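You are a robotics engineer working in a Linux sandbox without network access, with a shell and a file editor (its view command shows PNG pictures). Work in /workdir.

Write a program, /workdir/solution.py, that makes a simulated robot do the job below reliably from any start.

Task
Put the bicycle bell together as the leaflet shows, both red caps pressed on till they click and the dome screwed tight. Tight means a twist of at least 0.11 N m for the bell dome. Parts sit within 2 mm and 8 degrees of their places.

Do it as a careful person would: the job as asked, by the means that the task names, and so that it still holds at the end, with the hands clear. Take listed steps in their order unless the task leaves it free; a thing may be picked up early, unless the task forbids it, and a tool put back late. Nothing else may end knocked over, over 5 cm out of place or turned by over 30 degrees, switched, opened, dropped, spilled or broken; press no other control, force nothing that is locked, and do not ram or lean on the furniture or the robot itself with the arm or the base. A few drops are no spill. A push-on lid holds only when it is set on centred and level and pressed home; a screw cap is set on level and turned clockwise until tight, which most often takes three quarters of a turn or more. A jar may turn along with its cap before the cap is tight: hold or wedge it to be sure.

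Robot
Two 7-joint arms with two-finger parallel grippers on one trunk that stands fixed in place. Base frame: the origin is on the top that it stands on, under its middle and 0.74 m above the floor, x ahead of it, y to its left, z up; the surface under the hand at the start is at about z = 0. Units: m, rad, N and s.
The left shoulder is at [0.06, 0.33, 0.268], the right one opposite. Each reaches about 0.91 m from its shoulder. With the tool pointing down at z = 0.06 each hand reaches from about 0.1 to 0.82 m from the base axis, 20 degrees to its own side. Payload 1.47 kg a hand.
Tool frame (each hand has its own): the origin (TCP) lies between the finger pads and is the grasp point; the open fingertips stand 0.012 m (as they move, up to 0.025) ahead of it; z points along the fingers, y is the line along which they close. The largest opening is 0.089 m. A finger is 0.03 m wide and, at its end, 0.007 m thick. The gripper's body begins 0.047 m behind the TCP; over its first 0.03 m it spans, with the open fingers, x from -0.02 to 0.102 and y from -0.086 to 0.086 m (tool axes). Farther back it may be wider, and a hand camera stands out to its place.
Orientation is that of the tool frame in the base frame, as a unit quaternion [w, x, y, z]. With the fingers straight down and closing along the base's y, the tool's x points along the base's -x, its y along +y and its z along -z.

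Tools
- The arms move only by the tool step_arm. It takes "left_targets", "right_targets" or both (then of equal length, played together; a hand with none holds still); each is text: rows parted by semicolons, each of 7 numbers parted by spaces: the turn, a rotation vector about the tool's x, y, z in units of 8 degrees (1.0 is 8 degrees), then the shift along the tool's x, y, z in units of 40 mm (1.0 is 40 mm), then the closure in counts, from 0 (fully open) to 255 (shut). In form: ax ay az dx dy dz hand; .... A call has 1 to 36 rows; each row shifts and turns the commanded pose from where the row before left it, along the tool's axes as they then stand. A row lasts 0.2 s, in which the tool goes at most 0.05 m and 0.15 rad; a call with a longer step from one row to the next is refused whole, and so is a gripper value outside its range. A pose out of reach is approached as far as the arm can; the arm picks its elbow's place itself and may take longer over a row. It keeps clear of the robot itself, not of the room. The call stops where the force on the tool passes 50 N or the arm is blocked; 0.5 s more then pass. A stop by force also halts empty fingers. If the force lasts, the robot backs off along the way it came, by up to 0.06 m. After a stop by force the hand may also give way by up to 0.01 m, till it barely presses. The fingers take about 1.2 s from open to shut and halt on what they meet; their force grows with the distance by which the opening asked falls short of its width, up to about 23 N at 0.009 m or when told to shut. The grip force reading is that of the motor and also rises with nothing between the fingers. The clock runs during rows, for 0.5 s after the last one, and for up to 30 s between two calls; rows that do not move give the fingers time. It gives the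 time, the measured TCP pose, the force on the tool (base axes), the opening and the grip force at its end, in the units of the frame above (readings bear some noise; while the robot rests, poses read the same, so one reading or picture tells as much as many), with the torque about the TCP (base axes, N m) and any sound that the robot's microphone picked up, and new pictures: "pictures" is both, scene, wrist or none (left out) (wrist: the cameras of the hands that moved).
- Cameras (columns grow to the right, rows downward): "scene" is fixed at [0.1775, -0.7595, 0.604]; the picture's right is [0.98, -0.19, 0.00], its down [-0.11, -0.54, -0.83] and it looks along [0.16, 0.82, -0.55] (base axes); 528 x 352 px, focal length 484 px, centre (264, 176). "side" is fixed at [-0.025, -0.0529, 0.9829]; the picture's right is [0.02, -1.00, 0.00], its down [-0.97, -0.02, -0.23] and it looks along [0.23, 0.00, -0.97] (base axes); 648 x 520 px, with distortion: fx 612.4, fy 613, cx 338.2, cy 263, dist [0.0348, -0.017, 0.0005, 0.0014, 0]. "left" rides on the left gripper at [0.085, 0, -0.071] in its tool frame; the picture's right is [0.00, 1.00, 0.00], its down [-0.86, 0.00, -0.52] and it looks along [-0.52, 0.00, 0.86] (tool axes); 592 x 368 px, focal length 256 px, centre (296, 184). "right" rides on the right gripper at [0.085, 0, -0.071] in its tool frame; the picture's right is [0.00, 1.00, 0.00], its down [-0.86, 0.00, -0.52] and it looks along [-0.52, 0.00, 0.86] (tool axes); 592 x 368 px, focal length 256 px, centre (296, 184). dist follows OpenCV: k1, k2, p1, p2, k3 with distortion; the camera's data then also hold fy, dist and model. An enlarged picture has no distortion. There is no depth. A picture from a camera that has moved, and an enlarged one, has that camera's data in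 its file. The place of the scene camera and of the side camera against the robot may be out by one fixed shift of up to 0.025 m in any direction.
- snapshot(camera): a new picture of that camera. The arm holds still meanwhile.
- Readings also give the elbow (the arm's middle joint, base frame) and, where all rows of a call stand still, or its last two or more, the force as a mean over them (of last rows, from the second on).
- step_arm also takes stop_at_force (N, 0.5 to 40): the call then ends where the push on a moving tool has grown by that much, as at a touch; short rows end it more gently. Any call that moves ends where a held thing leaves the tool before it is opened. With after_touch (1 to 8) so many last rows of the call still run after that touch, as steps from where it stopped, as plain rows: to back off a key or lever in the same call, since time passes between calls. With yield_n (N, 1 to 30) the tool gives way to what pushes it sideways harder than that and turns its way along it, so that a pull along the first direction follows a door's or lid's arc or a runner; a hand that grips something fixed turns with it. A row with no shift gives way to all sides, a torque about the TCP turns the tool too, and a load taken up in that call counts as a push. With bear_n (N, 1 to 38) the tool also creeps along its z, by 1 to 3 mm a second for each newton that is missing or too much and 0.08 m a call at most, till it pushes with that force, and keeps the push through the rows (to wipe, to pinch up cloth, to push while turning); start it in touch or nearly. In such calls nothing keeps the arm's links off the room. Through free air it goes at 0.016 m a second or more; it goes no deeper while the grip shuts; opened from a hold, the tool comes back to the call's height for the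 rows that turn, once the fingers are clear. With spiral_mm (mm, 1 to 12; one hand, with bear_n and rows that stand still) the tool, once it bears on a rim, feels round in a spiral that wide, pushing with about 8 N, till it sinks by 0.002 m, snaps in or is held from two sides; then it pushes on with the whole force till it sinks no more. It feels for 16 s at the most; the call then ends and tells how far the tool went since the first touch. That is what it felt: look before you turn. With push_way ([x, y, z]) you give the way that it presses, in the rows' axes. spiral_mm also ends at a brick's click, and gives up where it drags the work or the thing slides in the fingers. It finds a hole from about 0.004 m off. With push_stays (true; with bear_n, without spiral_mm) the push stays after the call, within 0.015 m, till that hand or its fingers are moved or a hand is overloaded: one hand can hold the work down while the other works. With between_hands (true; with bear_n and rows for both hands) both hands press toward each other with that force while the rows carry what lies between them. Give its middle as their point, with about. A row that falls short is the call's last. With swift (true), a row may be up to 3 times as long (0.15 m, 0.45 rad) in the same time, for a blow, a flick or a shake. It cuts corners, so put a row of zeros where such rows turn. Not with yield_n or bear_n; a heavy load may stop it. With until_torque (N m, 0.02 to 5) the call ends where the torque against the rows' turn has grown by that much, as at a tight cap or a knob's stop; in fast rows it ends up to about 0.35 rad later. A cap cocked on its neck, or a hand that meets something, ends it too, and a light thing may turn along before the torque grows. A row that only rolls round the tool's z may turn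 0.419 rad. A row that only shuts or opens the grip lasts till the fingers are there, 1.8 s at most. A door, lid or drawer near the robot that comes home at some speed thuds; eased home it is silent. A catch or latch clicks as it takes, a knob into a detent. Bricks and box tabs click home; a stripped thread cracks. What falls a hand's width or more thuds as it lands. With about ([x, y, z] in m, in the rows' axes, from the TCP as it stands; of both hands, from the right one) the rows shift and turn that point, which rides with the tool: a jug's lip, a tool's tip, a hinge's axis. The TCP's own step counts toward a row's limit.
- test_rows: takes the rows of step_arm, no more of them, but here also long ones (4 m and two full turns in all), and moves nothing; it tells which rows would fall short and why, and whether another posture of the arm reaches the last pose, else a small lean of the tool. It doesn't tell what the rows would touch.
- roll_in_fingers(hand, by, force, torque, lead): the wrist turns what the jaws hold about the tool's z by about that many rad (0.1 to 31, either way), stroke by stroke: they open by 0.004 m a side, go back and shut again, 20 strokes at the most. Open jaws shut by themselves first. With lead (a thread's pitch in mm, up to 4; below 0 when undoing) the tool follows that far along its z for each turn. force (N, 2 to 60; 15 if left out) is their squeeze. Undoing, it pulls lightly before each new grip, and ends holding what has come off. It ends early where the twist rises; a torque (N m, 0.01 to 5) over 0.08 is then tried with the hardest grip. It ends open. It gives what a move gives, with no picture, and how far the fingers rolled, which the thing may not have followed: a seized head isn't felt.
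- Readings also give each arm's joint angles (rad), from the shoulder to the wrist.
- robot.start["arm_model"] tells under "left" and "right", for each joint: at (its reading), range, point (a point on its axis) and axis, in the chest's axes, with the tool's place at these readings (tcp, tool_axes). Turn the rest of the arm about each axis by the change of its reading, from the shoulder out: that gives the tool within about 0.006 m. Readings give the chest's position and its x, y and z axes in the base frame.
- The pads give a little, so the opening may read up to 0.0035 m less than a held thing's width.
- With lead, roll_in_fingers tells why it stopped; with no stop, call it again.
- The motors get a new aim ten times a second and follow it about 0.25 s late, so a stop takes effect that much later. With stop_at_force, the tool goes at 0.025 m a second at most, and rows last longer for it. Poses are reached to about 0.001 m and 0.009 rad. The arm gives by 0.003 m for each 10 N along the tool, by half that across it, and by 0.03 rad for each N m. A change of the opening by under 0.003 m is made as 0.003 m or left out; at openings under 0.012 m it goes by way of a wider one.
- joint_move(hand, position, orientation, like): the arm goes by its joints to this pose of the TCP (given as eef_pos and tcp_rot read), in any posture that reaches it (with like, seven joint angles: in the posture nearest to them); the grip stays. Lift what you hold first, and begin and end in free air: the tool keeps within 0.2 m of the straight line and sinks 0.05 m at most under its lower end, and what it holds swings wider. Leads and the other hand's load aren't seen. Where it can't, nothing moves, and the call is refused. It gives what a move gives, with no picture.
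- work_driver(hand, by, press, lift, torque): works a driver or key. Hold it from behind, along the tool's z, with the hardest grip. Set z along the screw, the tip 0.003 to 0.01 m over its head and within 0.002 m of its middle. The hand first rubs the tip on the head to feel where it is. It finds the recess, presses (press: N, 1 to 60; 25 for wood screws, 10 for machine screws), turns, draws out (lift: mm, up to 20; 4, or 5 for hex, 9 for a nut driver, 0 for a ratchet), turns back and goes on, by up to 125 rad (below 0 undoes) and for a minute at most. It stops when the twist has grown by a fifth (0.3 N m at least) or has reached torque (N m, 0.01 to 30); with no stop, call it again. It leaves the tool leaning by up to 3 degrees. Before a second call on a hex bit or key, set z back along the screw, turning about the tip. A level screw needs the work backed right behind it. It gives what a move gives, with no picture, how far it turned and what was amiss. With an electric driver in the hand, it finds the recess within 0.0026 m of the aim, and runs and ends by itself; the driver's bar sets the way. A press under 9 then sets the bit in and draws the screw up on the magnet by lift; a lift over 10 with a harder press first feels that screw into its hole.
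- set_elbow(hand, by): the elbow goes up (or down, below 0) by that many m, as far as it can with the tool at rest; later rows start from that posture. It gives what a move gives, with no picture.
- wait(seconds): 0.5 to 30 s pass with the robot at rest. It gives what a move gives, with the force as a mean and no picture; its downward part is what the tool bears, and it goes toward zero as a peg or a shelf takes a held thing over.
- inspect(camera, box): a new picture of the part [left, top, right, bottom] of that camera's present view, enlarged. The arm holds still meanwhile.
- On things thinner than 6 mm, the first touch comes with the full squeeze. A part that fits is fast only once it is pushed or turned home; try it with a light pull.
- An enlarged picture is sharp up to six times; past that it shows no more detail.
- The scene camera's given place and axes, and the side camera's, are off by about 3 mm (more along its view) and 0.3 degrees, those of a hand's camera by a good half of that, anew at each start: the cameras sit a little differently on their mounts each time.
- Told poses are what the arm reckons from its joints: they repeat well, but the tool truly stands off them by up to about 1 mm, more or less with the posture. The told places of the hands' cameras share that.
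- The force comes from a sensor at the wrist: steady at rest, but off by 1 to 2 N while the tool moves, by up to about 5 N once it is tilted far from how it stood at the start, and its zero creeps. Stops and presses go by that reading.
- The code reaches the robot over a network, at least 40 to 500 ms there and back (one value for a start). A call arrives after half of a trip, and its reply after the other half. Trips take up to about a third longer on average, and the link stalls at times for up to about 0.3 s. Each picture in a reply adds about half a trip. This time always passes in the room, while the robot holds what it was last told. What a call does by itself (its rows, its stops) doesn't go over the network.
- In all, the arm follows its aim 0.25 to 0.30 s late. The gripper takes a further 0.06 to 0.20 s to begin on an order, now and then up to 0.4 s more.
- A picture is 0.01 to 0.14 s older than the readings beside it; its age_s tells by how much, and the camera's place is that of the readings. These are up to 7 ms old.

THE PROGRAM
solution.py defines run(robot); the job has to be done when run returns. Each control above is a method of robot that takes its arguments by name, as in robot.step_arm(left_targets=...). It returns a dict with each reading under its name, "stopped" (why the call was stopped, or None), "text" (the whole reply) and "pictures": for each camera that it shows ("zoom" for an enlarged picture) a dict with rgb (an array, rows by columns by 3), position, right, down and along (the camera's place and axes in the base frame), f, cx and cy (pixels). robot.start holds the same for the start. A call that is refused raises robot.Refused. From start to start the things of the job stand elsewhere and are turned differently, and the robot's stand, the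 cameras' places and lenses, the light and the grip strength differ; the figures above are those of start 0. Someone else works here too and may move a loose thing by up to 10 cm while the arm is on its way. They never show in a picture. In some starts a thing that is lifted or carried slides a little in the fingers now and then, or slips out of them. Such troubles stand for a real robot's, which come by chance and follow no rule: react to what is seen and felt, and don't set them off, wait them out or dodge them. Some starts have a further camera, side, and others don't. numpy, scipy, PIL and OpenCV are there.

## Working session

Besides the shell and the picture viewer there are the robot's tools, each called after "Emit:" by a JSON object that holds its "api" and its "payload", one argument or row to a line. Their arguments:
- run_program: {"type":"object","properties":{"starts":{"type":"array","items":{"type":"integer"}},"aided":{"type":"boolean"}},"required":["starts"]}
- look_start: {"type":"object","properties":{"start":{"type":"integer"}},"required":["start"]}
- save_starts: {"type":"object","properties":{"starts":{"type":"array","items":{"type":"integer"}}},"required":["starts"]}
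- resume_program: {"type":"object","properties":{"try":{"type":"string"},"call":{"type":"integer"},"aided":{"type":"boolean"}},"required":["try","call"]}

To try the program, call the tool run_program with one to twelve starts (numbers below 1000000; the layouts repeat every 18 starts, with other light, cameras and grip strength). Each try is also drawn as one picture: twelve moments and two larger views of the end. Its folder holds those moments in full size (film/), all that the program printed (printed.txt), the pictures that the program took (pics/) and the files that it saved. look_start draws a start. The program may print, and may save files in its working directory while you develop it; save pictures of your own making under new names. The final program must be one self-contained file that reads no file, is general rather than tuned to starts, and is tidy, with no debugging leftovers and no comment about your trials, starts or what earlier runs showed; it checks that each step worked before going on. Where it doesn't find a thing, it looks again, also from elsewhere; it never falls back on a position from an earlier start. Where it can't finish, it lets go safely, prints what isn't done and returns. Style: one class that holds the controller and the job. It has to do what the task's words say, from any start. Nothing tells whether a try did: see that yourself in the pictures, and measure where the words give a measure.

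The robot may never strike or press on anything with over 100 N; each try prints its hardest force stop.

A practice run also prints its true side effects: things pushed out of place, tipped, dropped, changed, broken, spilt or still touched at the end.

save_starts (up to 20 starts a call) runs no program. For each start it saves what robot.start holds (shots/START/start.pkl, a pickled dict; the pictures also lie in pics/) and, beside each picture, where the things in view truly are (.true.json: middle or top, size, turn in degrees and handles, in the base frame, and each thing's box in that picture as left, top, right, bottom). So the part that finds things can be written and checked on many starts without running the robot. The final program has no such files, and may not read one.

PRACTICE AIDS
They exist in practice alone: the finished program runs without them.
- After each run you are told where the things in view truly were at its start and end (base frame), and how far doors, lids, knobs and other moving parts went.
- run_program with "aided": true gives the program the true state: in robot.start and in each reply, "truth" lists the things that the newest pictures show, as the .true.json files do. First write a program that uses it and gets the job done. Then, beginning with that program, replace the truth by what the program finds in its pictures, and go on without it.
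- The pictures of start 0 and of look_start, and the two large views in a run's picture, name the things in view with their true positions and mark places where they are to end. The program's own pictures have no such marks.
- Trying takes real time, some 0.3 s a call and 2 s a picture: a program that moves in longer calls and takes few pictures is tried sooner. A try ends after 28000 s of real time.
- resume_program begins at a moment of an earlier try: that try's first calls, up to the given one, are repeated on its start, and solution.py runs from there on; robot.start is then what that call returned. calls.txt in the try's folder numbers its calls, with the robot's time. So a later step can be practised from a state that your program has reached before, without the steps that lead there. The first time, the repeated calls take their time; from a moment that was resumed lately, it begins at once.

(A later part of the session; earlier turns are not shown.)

```bash
cd /workdir && cmp solution.py dev/clean_v8.py && echo same && wc -l solution.py && python -m py_compile solution.py && grep -n "open(\|imwrite\|np.save\|pickle\|truth" solution.py | head; grep -n "^class \|^def \|^import\|^from" solution.py | head -80
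```

```text
same
1635 solution.py
6:from collections import Counter, namedtuple
7:from contextlib import suppress
8:from functools import cache
9:from itertools import product
11:import cv2
12:import numpy as np
13:from scipy.spatial.distance import cdist
14:from scipy.spatial.transform import Rotation
19:def pose(at=(0, 0, 0), turn=(0, 0, 0)):
27:def shift(x=0.0, y=0.0, z=0.0):
31:def spin(angle):
35:def inverse(matrix):
39:def carry(matrix, points):
43:def turn_of(matrix):
47:def yaw_of(matrix):
51:def tilt_of(matrix):
55:def wrap(angle, period=360):
59:def unit(vector):
63:def ways_up(period):
70:def hand_pose(at, facing, pitch=0.0):
81:def line(a, b, pitch=0.8):
89:def circle(radius, z, at=(0, 0)):
96:def marks(*edges):
100:def under(piece):
104:def rod(radius, z0, z1, show="", at=(0, 0), top=None):
120:def slab(corners, z0, z1, show="", pitch=0.8):
131:def box(x0, x1, y0, y1):
135:def turned(corners, angle):
139:def cogs(count, root, tip, z):
146:def outline(shape, eye):
168:def skin(shape):
174:def hidden(shape, points, eye):
184:def tip_reach(width):
192:def fingers(width, margin=0.0):
257:def project(view, points):
262:def slide(view, where, other, axis):
268:def crisp(view):
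273:def screened(view, points):
280:def trace(view, shape, where, whole=False):
294:def nearest_edges(view, pixels, normals, span):
310:def fit(views, shape, guess, slack, start=None, spans=(8, 6, 4, 3, 2.5, 2.5)):
339:def search(view, shape, guesses, radius, keep=3):
365:def sight(view, shape, guesses, radius, slack):
371:def cross_sight(views, shape, guesses, radius, slack):
383:def support(view, shape, where):
391:def can_rest(where, points):
399:def fullest(views, shape, starts, slack, least):
420:def ramp(values, low, high):
424:def colours(view, table):
436:def silhouette(view, shape):
446:def plan_view(view, image, z):
455:def patches(view, likeness, z, inner, outer):
470:def paper_edge(view, likeness):
481:def bare_table(view, table):
491:def table_ends(view):
508:def arm_chain(arm, angles):
521:def joint_angles(arm, goal, wrist):
543:def strain(arm, angles):
551:def lifted(tool, height):
556:def lowest(where, points):
561:def hand_cloud(width):
619:class Hitch(Exception):
623:class DeadEnd(Exception):
627:class BellAssembly:
1634:def run(robot):
```

```bash
cd /workdir && grep -n "def insert" -A95 solution.py
```

```text
1435:    def insert(self, place):
1436-        """Lowers the held part onto its pin; where it lands on top of that, it tries again close by."""
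1437-        entry = KINDS[self.held.name].entry
1438-        nearby = sorted(product(np.arange(-2, 3) * 0.9, repeat=2), key=lambda xy: np.hypot(xy[0], 1.6 * xy[1]))
1439-        for offset in nearby:
1440-            goal = shift(*(spin(yaw_of(self.tool()))[:3, :2] @ offset)) @ self.hold_for(place)
1441-            if self.move(shift(z=entry + 3) @ goal, pace=8, stop_at_force=8):
1442-                self.move(shift(z=-0.5) @ goal, pace=1, rest=2, stop_at_force=7)
1443-            self.check_hold()
1444-            where = self.tool() @ self.held.where
1445-            if where[2, 3] - place[2, 3] < min(3.5, entry - 2.2) and tilt_of(where) < 7:
1446-                return
1447-            self.move(shift(z=3) @ self.aim[self.hand])
1448-        raise Hitch(f"the {self.held.name} does not go on")
1449-
1450-    def upright_grip(self, name, seat):
1451-        """The upright grip on a fitted part that suits the working hand best."""
1452-        grips = [grip for cost, grip in self.grips(name, seat) if cost == 0]
1453-        return min(grips, key=lambda grip: min(self.postures(self.hand, self.known["stand"][0] @ seat @ grip)))
1454-
1455-    def clicked(self):
1456-        return "snap" in self.sounds or "click" in self.sounds
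1457-
1458-    def press_cap(self, seat):
1459-        """Presses on top of a cap with shut fingers, keeping them from wandering; tells whether it has clicked."""
1460-        push = shift(z=-KINDS["cap"].tips) @ self.upright_grip("cap", seat)
1461-        if not self.clicked():
1462-            views = self.hover_any(self.on_stand("cap", seat) @ push, 25, 0)
1463-            self.locate_stand(views)
1464-            self.measure_turn("rotor", views[0])
1465-            start = self.on_stand("cap", seat) @ push
1466-            radial = np.cross(start[:3, 1], (0, 0, 1))
1467-            self.move(shift(z=3) @ start, pace=8, stop_at_force=8)
1468-            self.move(start, pace=1, rest=2)
1469-            while not self.clicked() and self.force()[2] < PRESS and start[2, 3] - self.aim[self.hand][2, 3] < 22:
1470-                drift = (inverse(start) @ self.tool())[1, 3]
1471-                ease = 0.15 * (self.force() @ radial) * radial - 0.7 * drift * start[:3, 1]
1472-                if not self.move(shift(*ease[:2], -1.5) @ self.aim[self.hand], pace=0.75, rest=2):
1473-                    break
1474-            self.move(start, shift(z=6) @ start, pace=1.5)
1475-        return self.clicked()
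1476-
1477-    def screw_dome(self, place):
1478-        """Starts the held dome on its thread, then turns it down in quarter turns, with the hand upright and clear
1479-        of the lever; tells whether it got tight. One that binds within two turns sits cocked, and is undone."""
1480-        kind = KINDS["dome"]
1481-        first = yaw_of(place) + 43 + 180 * (abs(wrap(yaw_of(self.tool()) - yaw_of(place))) > 90)
1482-        centre = (self.tool() @ self.held.where)[:3, 3]
1483-        grip, snug, self.held = shift(*-centre) @ self.aim[self.hand], False, None
1484-
1485-        def hand_at(turn):
1486-            return shift(*centre) @ spin(-turn) @ grip
1487-
1488-        def grip_anew(turn):
1489-            self.move(width=kind.opening - 2)
1490-            self.move(hand_at(turn))
1491-            idle_twist = self.twist()
1492-            self.move(width=0)
1493-            return idle_twist
1494-
1495-        self.move(*map(hand_at, np.linspace(7.5, 45, 6)), until_torque=TIGHT)
1496-        grip = hand_pose((0, 0, kind.tips + tip_reach(kind.width)), first)
1497-        for stroke in range(1, 27):
1498-            centre = np.r_[centre[:2] + 0.1 * self.force()[:2], place[2, 3] - min(THREAD, 0.2 * stroke)]
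1499-            idle = grip_anew(0)
1500-            if not snug:
1501-                self.move(*map(hand_at, np.linspace(7.5, 90, 12)), until_torque=0.07)
1502-            for turn in np.arange(wrap(yaw_of(grip) - yaw_of(self.aim[self.hand])), 89, 1.5):
1503-                self.move(hand_at(turn + 1.5), rest=2)
1504-                if stroke < 8 and self.twist() - idle >= BINDING:
1505-                    for _ in range(stroke + 2):
1506-                        self.move(hand_at(0))
1507-                        grip_anew(90)
1508-                    return False
1509-                if self.twist() - idle >= TIGHT:
1510-                    return True
1511-            snug = self.twist() - idle > 0.05
1512-        return False
1513-
1514-    @staticmethod
1515-    def is_at(where, place):
1516-        return np.linalg.norm((where - place)[:3, 3]) < 3 and tilt_of(where) < 12
1517-
1518-    def seated(self, name, seat):
1519-        """Whether a part is seen at its seat, from where the hand is or else from a little farther off."""
1520-        kind, place = KINDS[name], self.on_stand(name, seat) @ shift(z=-THREAD * (name == "dome"))
1521-        for _ in range(3):
1522-            view = self.look(carry(place, (0, 0, 15 * (name == "dome"))), 2 * kind.patch[1] + 20)
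1523-            view = crisp(view) if name == "dome" else {**view, "screens": view["screens"] + self.assembly()[1:]}
1524-            guesses = [place @ spin(turn) for turn in (range(-24, 25, 6) if kind.period else (0,))]
1525-            where, share = sight(view, kind.shape, guesses, 4, (1, 1, 1, 3, 3, 10 if kind.period else 0.1))
1526-            if share > 0.55 and self.is_at(where, place):
1527-                return True
1528-            self.move(shift(z=20) @ self.aim[self.hand] @ shift(x=-20), rest=1)
1529-        return False
1530-
```

Emit:
{"api": "run_program", "payload": {
  "starts": [1030,1041,1042,1043,1044,1046]
}}

```text
start 1030: the program ran to its end; ended at 752 s after 392 calls; force stops 0; side effects: none; picture: runs/062_start1030/film.png
truly, at the start (base frame, m): thumb lever middle [0.237, 0.082, 0.027], turned -94.0 degrees; white gear middle [0.176, 0.089, 0.025], turned -94.0 degrees; yellow striker rotor middle [0.128, 0.092, 0.029], turned -94.0 degrees; brass striker ring middle [0.163, -0.169, 0.024], turned -92.0 degrees; brass striker ring middle [0.161, -0.221, 0.024], turned -92.0 degrees; red peg cap middle [0.117, -0.168, 0.024], turned -92.0 degrees; red peg cap middle [0.115, -0.22, 0.024], turned -92.0 degrees; bell dome middle [0.254, -0.249, 0.022], turned -96.0 degrees; bell leaflet middle [0.506, 0.015, 0.133], turned -92.0 degrees; rusty sprocket middle [0.293, -0.372, 0.026], turned -90.0 degrees; red knurled ring middle [0.293, -0.452, 0.026], turned -90.0 degrees; cassette leaflet middle [0.504, -0.62, 0.133], turned -90.0 degrees; gold sprocket middle [0.217, -0.412, 0.026], turned -90.0 degrees; sprocket board middle [0.255, -0.412, 0.014], turned -90.0 degrees; black sprocket middle [0.217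, -0.336, 0.026], turned -90.0 degrees; gear board middle [0.188, 0.088, 0.014], turned -94.0 degrees
truly, at the end (base frame, m): thumb lever middle [0.212, -0.064, 0.079], turned -90.0 degrees; white gear middle [0.235, -0.074, 0.077], turned -178.0 degrees; yellow striker rotor middle [0.235, -0.06, 0.084], turned -87.0 degrees; brass striker ring middle [0.235, -0.045, 0.087], turned 171.0 degrees; brass striker ring middle [0.236, -0.076, 0.087], turned -44.0 degrees; red peg cap middle [0.234, -0.044, 0.093], turned 100.0 degrees; red peg cap middle [0.236, -0.075, 0.093], turned -65.0 degrees; bell dome middle [0.235, -0.06, 0.094], turned -13.0 degrees
The bell is put together.

start 1041: the program ran to its end; ended at 643 s after 407 calls; force stops 0; side effects: none; picture: runs/062_start1041/film.png
truly, at the start (base frame, m): thumb lever middle [0.284, 0.18, 0.027], turned -84.0 degrees; white gear middle [0.222, 0.177, 0.025], turned -84.0 degrees; yellow striker rotor middle [0.175, 0.172, 0.029], turned -84.0 degrees; brass striker ring middle [0.287, -0.102, 0.024], turned -91.0 degrees; brass striker ring middle [0.286, -0.154, 0.024], turned -91.0 degrees; red peg cap middle [0.241, -0.101, 0.024], turned -91.0 degrees; red peg cap middle [0.24, -0.153, 0.024], turned -91.0 degrees; bell dome middle [0.39, -0.021, 0.015], turned 170.0 degrees; bell leaflet middle [0.548, 0.017, 0.133], turned -92.0 degrees; dome board middle [0.302, -0.129, 0.013], turned -91.0 degrees; rusty sprocket middle [0.293, -0.272, 0.026], turned -90.0 degrees; black sprocket middle [0.217, -0.236, 0.026], turned -90.0 degrees; gear board middle [0.234, 0.178, 0.014], turned -84.0 degrees; red knurled ring middle [0.293, -0.352, 0.026], turned -90.0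 degrees; sprocket board middle [0.255, -0.312, 0.014], turned -90.0 degrees
truly, at the end (base frame, m): thumb lever middle [0.212, 0.036, 0.079], turned -90.0 degrees; white gear middle [0.235, 0.026, 0.077], turned -145.0 degrees; yellow striker rotor middle [0.235, 0.04, 0.084], turned 90.0 degrees; brass striker ring middle [0.235, 0.055, 0.087], turned -92.0 degrees; brass striker ring middle [0.236, 0.025, 0.087], turned -118.0 degrees; red peg cap middle [0.235, 0.055, 0.093], turned -112.0 degrees; red peg cap middle [0.235, 0.024, 0.093], turned -114.0 degrees; bell dome middle [0.235, 0.04, 0.094], turned 151.0 degrees
The bell is put together.

start 1042: the program ran to its end; ended at 959 s after 560 calls; force stops 0; side effects: none; picture: runs/062_start1042/film.png
truly, at the start (base frame, m): thumb lever middle [0.327, 0.109, 0.027], turned -95.0 degrees; white gear middle [0.266, 0.116, 0.025], turned -95.0 degrees; yellow striker rotor middle [0.218, 0.12, 0.029], turned -95.0 degrees; brass striker ring middle [0.176, -0.172, 0.024], turned -104.0 degrees; brass striker ring middle [0.163, -0.222, 0.024], turned -104.0 degrees; red peg cap middle [0.131, -0.16, 0.024], turned -104.0 degrees; red peg cap middle [0.119, -0.211, 0.024], turned -104.0 degrees; bell dome middle [0.329, 0.002, 0.015], turned -153.0 degrees; rusty sprocket middle [0.293, -0.372, 0.026], turned -90.0 degrees; black sprocket middle [0.217, -0.336, 0.026], turned -90.0 degrees; red knurled ring middle [0.293, -0.452, 0.026], turned -90.0 degrees; bell leaflet middle [0.53, -0.029, 0.133], turned -93.0 degrees; gold sprocket middle [0.217, -0.412, 0.026], turned -90.0 degrees; sprocket board middle [0.255, -0.412, 0.014], turned -90.0 degrees; dome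 board middle [0.185, -0.201, 0.013], turned -104.0 degrees; new silver sprocket middle [0.217, -0.488, 0.026], turned -90.0 degrees
truly, at the end (base frame, m): thumb lever middle [0.212, -0.064, 0.079], turned -89.0 degrees; white gear middle [0.235, -0.074, 0.077], turned 18.0 degrees; yellow striker rotor middle [0.235, -0.06, 0.084], turned -90.0 degrees; brass striker ring middle [0.235, -0.045, 0.087], turned -126.0 degrees; brass striker ring middle [0.235, -0.076, 0.087], turned -58.0 degrees; red peg cap middle [0.235, -0.044, 0.093], turned 92.0 degrees; red peg cap middle [0.235, -0.075, 0.093], turned -80.0 degrees; bell dome middle [0.235, -0.06, 0.094], turned -170.0 degrees
Hitch: the gear does not go on.
The bell is put together.

start 1043: the program ran to its end; ended at 1416 s after 622 calls; force stops 0; side effects: none; picture: runs/062_start1043/film.png
truly, at the start (base frame, m): thumb lever middle [0.331, 0.186, 0.027], turned -97.0 degrees; white gear middle [0.27, 0.196, 0.025], turned -97.0 degrees; yellow striker rotor middle [0.222, 0.202, 0.029], turned -97.0 degrees; brass striker ring middle [0.271, -0.088, 0.024], turned -96.0 degrees; brass striker ring middle [0.266, -0.14, 0.024], turned -96.0 degrees; red peg cap middle [0.225, -0.083, 0.024], turned -96.0 degrees; red peg cap middle [0.22, -0.135, 0.024], turned -96.0 degrees; bell dome middle [0.103, 0.024, 0.015], turned 59.0 degrees; bell leaflet middle [0.522, -0.025, 0.133], turned -88.0 degrees; gear board middle [0.282, 0.194, 0.014], turned -97.0 degrees; dome board middle [0.284, -0.116, 0.013], turned -96.0 degrees; rusty sprocket middle [0.293, -0.272, 0.026], turned -90.0 degrees; black sprocket middle [0.217, -0.236, 0.026], turned -90.0 degrees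; red knurled ring middle [0.293, -0.352, 0.026], turned -90.0 degrees; gold sprocket middle [0.217, -0.312, 0.026], turned -90.0 degrees
truly, at the end (base frame, m): thumb lever middle [0.212, 0.036, 0.079], turned -90.0 degrees; white gear middle [0.235, 0.026, 0.077], turned -144.0 degrees; yellow striker rotor middle [0.235, 0.04, 0.084], turned -92.0 degrees; brass striker ring middle [0.236, 0.055, 0.087], turned -56.0 degrees; brass striker ring middle [0.236, 0.025, 0.087], turned -102.0 degrees; red peg cap middle [0.236, 0.055, 0.093], turned -48.0 degrees; red peg cap middle [0.235, 0.024, 0.093], turned -52.0 degrees; bell dome middle [0.235, 0.04, 0.094], turned 43.0 degrees
Hitch: the dome has slipped out of the fingers.
The bell is put together.

start 1044: the program ran to its end; ended at 946 s after 444 calls; force stops 0; side effects: none; picture: runs/062_start1044/film.png
truly, at the start (base frame, m): thumb lever middle [0.3, 0.122, 0.027], turned -97.0 degrees; white gear middle [0.239, 0.132, 0.025], turned -97.0 degrees; yellow striker rotor middle [0.192, 0.138, 0.029], turned -97.0 degrees; brass striker ring middle [0.2, -0.179, 0.024], turned -95.0 degrees; brass striker ring middle [0.195, -0.231, 0.024], turned -95.0 degrees; red peg cap middle [0.154, -0.175, 0.024], turned -95.0 degrees; red peg cap middle [0.149, -0.227, 0.024], turned -95.0 degrees; bell dome middle [0.102, -0.016, 0.015], turned 172.0 degrees; bell leaflet middle [0.499, -0.132, 0.133], turned -88.0 degrees; rusty sprocket middle [0.293, -0.372, 0.026], turned -90.0 degrees; black sprocket middle [0.217, -0.336, 0.026], turned -90.0 degrees; dome board middle [0.214, -0.207, 0.013], turned -95.0 degrees; red knurled ring middle [0.293, -0.452, 0.026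], turned -90.0 degrees; sprocket board middle [0.255, -0.412, 0.014], turned -90.0 degrees; gold sprocket middle [0.217, -0.412, 0.026], turned -90.0 degrees; gear board middle [0.251, 0.13, 0.014], turned -97.0 degrees
truly, at the end (base frame, m): thumb lever middle [0.213, -0.064, 0.079], turned -87.0 degrees; white gear middle [0.235, -0.074, 0.077], turned 18.0 degrees; yellow striker rotor middle [0.235, -0.06, 0.084], turned -88.0 degrees; brass striker ring middle [0.234, -0.044, 0.087], turned 5.0 degrees; brass striker ring middle [0.236, -0.074, 0.087], turned -50.0 degrees; red peg cap middle [0.235, -0.044, 0.093], turned 74.0 degrees; red peg cap middle [0.235, -0.075, 0.093], turned -46.0 degrees; bell dome middle [0.235, -0.06, 0.094], turned -109.0 degrees
Hitch: the gear has slipped out of the fingers.
Hitch: the dome is no longer where it was.
The bell is put together.

start 1046: the program ran to its end; ended at 656 s after 401 calls; force stops 0; side effects: none; picture: runs/062_start1046/film.png
truly, at the start (base frame, m): thumb lever middle [0.232, 0.093, 0.027], turned -98.0 degrees; white gear middle [0.172, 0.104, 0.025], turned -98.0 degrees; yellow striker rotor middle [0.124, 0.111, 0.029], turned -98.0 degrees; brass striker ring middle [0.285, -0.182, 0.024], turned -87.0 degrees; brass striker ring middle [0.288, -0.234, 0.024], turned -87.0 degrees; red peg cap middle [0.239, -0.184, 0.024], turned -87.0 degrees; red peg cap middle [0.242, -0.236, 0.024], turned -87.0 degrees; bell dome middle [0.068, -0.106, 0.015], turned 142.0 degrees; rusty sprocket middle [0.293, -0.372, 0.026], turned -90.0 degrees; bell leaflet middle [0.537, -0.085, 0.133], turned -81.0 degrees; black sprocket middle [0.217, -0.336, 0.026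], turned -90.0 degrees; red knurled ring middle [0.293, -0.452, 0.026], turned -90.0 degrees; dome board middle [0.302, -0.207, 0.013], turned -87.0 degrees; gold sprocket middle [0.217, -0.412, 0.026], turned -90.0 degrees; sprocket board middle [0.255, -0.412, 0.014], turned -90.0 degrees; new silver sprocket middle [0.217, -0.488, 0.026], turned -90.0 degrees
truly, at the end (base frame, m): thumb lever middle [0.212, -0.064, 0.079], turned -89.0 degrees; white gear middle [0.235, -0.074, 0.077], turned -146.0 degrees; yellow striker rotor middle [0.235, -0.06, 0.084], turned -91.0 degrees; brass striker ring middle [0.235, -0.044, 0.087], turned -39.0 degrees; brass striker ring middle [0.235, -0.075, 0.087], turned -18.0 degrees; red peg cap middle [0.235, -0.044, 0.093], turned -112.0 degrees; red peg cap middle [0.235, -0.075, 0.093], turned 175.0 degrees; bell dome middle [0.235, -0.06, 0.094], turned -150.0 degrees
The bell is put together.
```

View /workdir/runs/062_start1043/film.png

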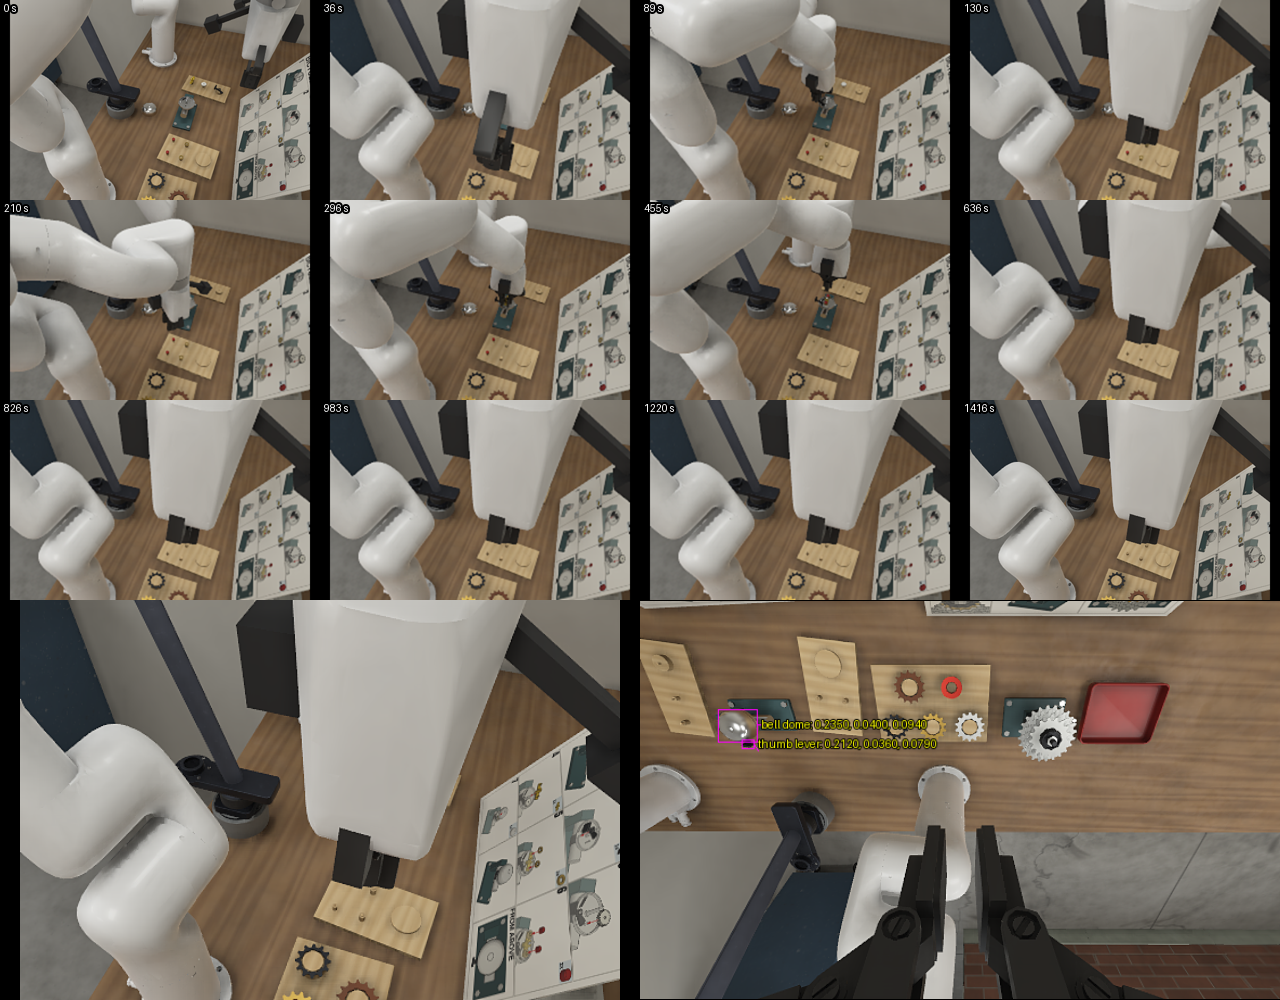

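```bash
cd /workdir && ls runs/062_start1043 | head; tail -n 8 runs/062_start1043/calls.txt | cut -c1-260; grep -n "^TIGHT\|^BINDING\|^PRESS" solution.py; for d in runs/061_start* runs/062_start*; do echo "$d clicks=$(grep -ci 'click\|snap[^s]' $d/calls.txt) thuds=$(grep -ci 'thud' $d/calls.txt) | $(tr '\n' ' ' < $d/printed.txt | cut -c1-200)"; done; cmp solution.py dev/clean_v8.py && echo same
```

```text
calls.txt
film
film.png
pics
printed.txt
solution.py
614 1405.4 s step_arm
615 1406.9 s step_arm
616 1408.1 s step_arm
617 1409.3 s step_arm
618 1411.5 s step_arm
619 1411.8 s inspect
620 1413.2 s step_arm
621 1415.7 s joint_move
608:TIGHT, BINDING = 0.18, 0.12  # the twist on a dome that is home and on one that is cocked, in N m
609:PRESS = 41  # the hardest push on a cap, in N
runs/061_start1011 clicks=0 thuds=0 | The bell is put together. 
runs/061_start1013 clicks=0 thuds=0 | The bell is put together. 
runs/061_start1014 clicks=0 thuds=0 | The bell is put together. 
runs/061_start1015 clicks=0 thuds=0 | The bell is put together. 
runs/061_start1016 clicks=0 thuds=0 | The bell is put together. 
runs/061_start1017 clicks=0 thuds=0 | Hitch: the cap does not go on. Hitch: the cap does not go on. The bell is put together. 
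runs/061_start1018 clicks=0 thuds=0 | The bell is put together. 
runs/061_start1019 clicks=0 thuds=0 | The bell is put together. 
runs/061_start1020 clicks=0 thuds=0 | The bell is put together. 
runs/061_start1021 clicks=0 thuds=0 | The bell is put together. 
runs/061_start1022 clicks=0 thuds=0 | Hitch: the fingers cannot get round the dome. The bell is put together. 
runs/061_start1027 clicks=0 thuds=0 | The bell is put together. 
runs/062_start1030 clicks=0 thuds=0 | The bell is put together. 
runs/062_start1041 clicks=0 thuds=0 | The bell is put together. 
runs/062_start1042 clicks=0 thuds=0 | Hitch: the gear does not go on. The bell is put together. 
runs/062_start1043 clicks=0 thuds=0 | Hitch: the dome has slipped out of the fingers. The bell is put together. 
runs/062_start1044 clicks=0 thuds=0 | Hitch: the gear has slipped out of the fingers. Hitch: the dome is no longer where it was. The bell is put together. 
runs/062_start1046 clicks=0 thuds=0 | The bell is put together. 
same
```

```bash
cd /workdir && sed -n 1530,1635p solution.py
```

```text
    def let_go(self, name, lift=0):
        """Opens the fingers round a part, after a lift that gives them room, and draws them up clear of it."""
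        self.held, self.last_seen = None, self.tool()[:3, 3]
        self.move(shift(z=lift) @ self.aim[self.hand], rest=1)
        self.move(width=KINDS[name].opening)
        self.move(shift(z=KINDS[name].entry + 22) @ self.aim[self.hand], pace=8, rest=1)

    def place(self, name, seat):
        """Brings the held part onto its seat, fastens it if it is to be fastened, and lets go."""
        views = self.hover_any(self.known["stand"][0] @ seat @ inverse(self.held.where), KINDS[name].entry + 22)
        self.check_hold()
        for view in views:
            view["screens"].append((KINDS[name].shape, view["tool"] @ self.held.where))
        self.locate_stand(views)
        if name in ("ring", "cap"):
            self.measure_turn("rotor", views[0])
        self.insert(self.on_stand(name, seat))
        tight = name == "dome" and self.screw_dome(self.on_stand(name, seat))
        self.let_go(name, {"lever": 3.5, "dome": 0}.get(name, 1))
        if name == "dome" and not tight:
            raise Hitch("the dome does not get tight")
        if not self.seated(name, seat):
            raise (DeadEnd if tight else Hitch)(f"the {name} does not sit on its seat")

    def straighten(self, name, handle, seat, tolerance):
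        """Tells whether the lever or the rotor stands straight; if it does not, turns it back by a handle."""
        pivot, grip = dict(STEPS)[name], shift(z=3.5 * (name == "lever")) @ self.upright_grip(handle, seat)
        views = self.hover_any(self.known["stand"][0] @ seat @ grip, 30, KINDS[handle].opening)
        self.locate_stand(views)
        self.measure_turn(name, views[0])
        stand, turn = self.known["stand"][0], self.turns[name]
        if abs(turn) < tolerance:
            return True
        way = [stand @ pivot @ spin(angle) @ inverse(pivot) @ seat @ grip for angle in np.linspace(turn, 0, 4)]
        self.move(shift(z=15) @ way[0], pace=10)
        if self.move(way[0], pace=2, stop_at_force=6):
            self.move(width=0)
            self.move(*way[1:], pace=1, rest=2)
        self.let_go(handle)
        return False

    # ------------------------------------------------------------------------------ the whole job

    def fit_part(self, name, seat):
        """Takes a part to its seat and tells whether it is there. A lost part is first looked for,
        and one that lies awkwardly is only set down better, as is a dome that lies loose on the bell."""
        if len(self.known[name]) < [other for other, _ in STEPS[len(self.fitted):]].count(name):
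            if name != "dome" and self.is_over_bell(self.tool()):
                self.rise(self.known["stand"][0][2, 3] + 70)
                if self.seated(name, seat):
                    return True
            self.find(name, self.last_seen)
            if name != "dome" and self.is_at(self.known[name][0], self.on_stand(name, seat)):
                del self.known[name][0]
                return True
        in_the_way = name == "dome" and self.is_over_bell(self.known[name][0])
        if name == "dome" and not in_the_way:
            for part, handle, place in (("rotor", *self.fitted[-1]), ("lever", *STEPS[0])):
                if not any(self.persist(4, self.straighten, part, handle, place, tolerance) for tolerance in (3.5, 7)):
                    raise DeadEnd(f"the {part} does not stand straight on the bell")
        self.pick(name, seat)
        if in_the_way or not (self.held and self.held.plan.direct):
            return False
        self.place(name, seat)
        return True

    def persist(self, times, step, *arguments):
        """Repeats a step until it tells that it has worked, and ends each attempt with an empty hand."""
        for _ in range(times):
            try:
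                if step(*arguments):
                    return True
            except Hitch as hitch:
                print(f"Hitch: {hitch}.")
                self.letdowns.append(self.last_seen[:2])
            with suppress(Hitch):
                if self.held:
                    self.set_down()
        return False

    def run(self):
        undone = [name for name, _ in STEPS]
        try:
            for self.hand in ("right", "left"):
                self.rise(400)
                self.park()
                self.table += table_ends(self.look())
            self.survey()
            for name, seat in STEPS:
                self.setbacks, self.letdowns = Counter(), []
                self.sounds, self.last_seen = "", self.known["stand"][0][:3, 3]
                if not self.persist(30, self.fit_part, name, seat):
                    raise DeadEnd(f"the {name} could not be fitted")
                self.fitted.append((name, seat))
                if name == "cap" and not self.persist(4, self.press_cap, seat):
                    raise DeadEnd("the cap does not click")
                undone.remove(name)
        except (Hitch, DeadEnd) as reason:
            print(f"Stopped: {reason}.")
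        self.park()
        print(f"Not done: {', '.join(undone)}." if undone else "The bell is put together.")


def run(robot):
    BellAssembly(robot).run()
```

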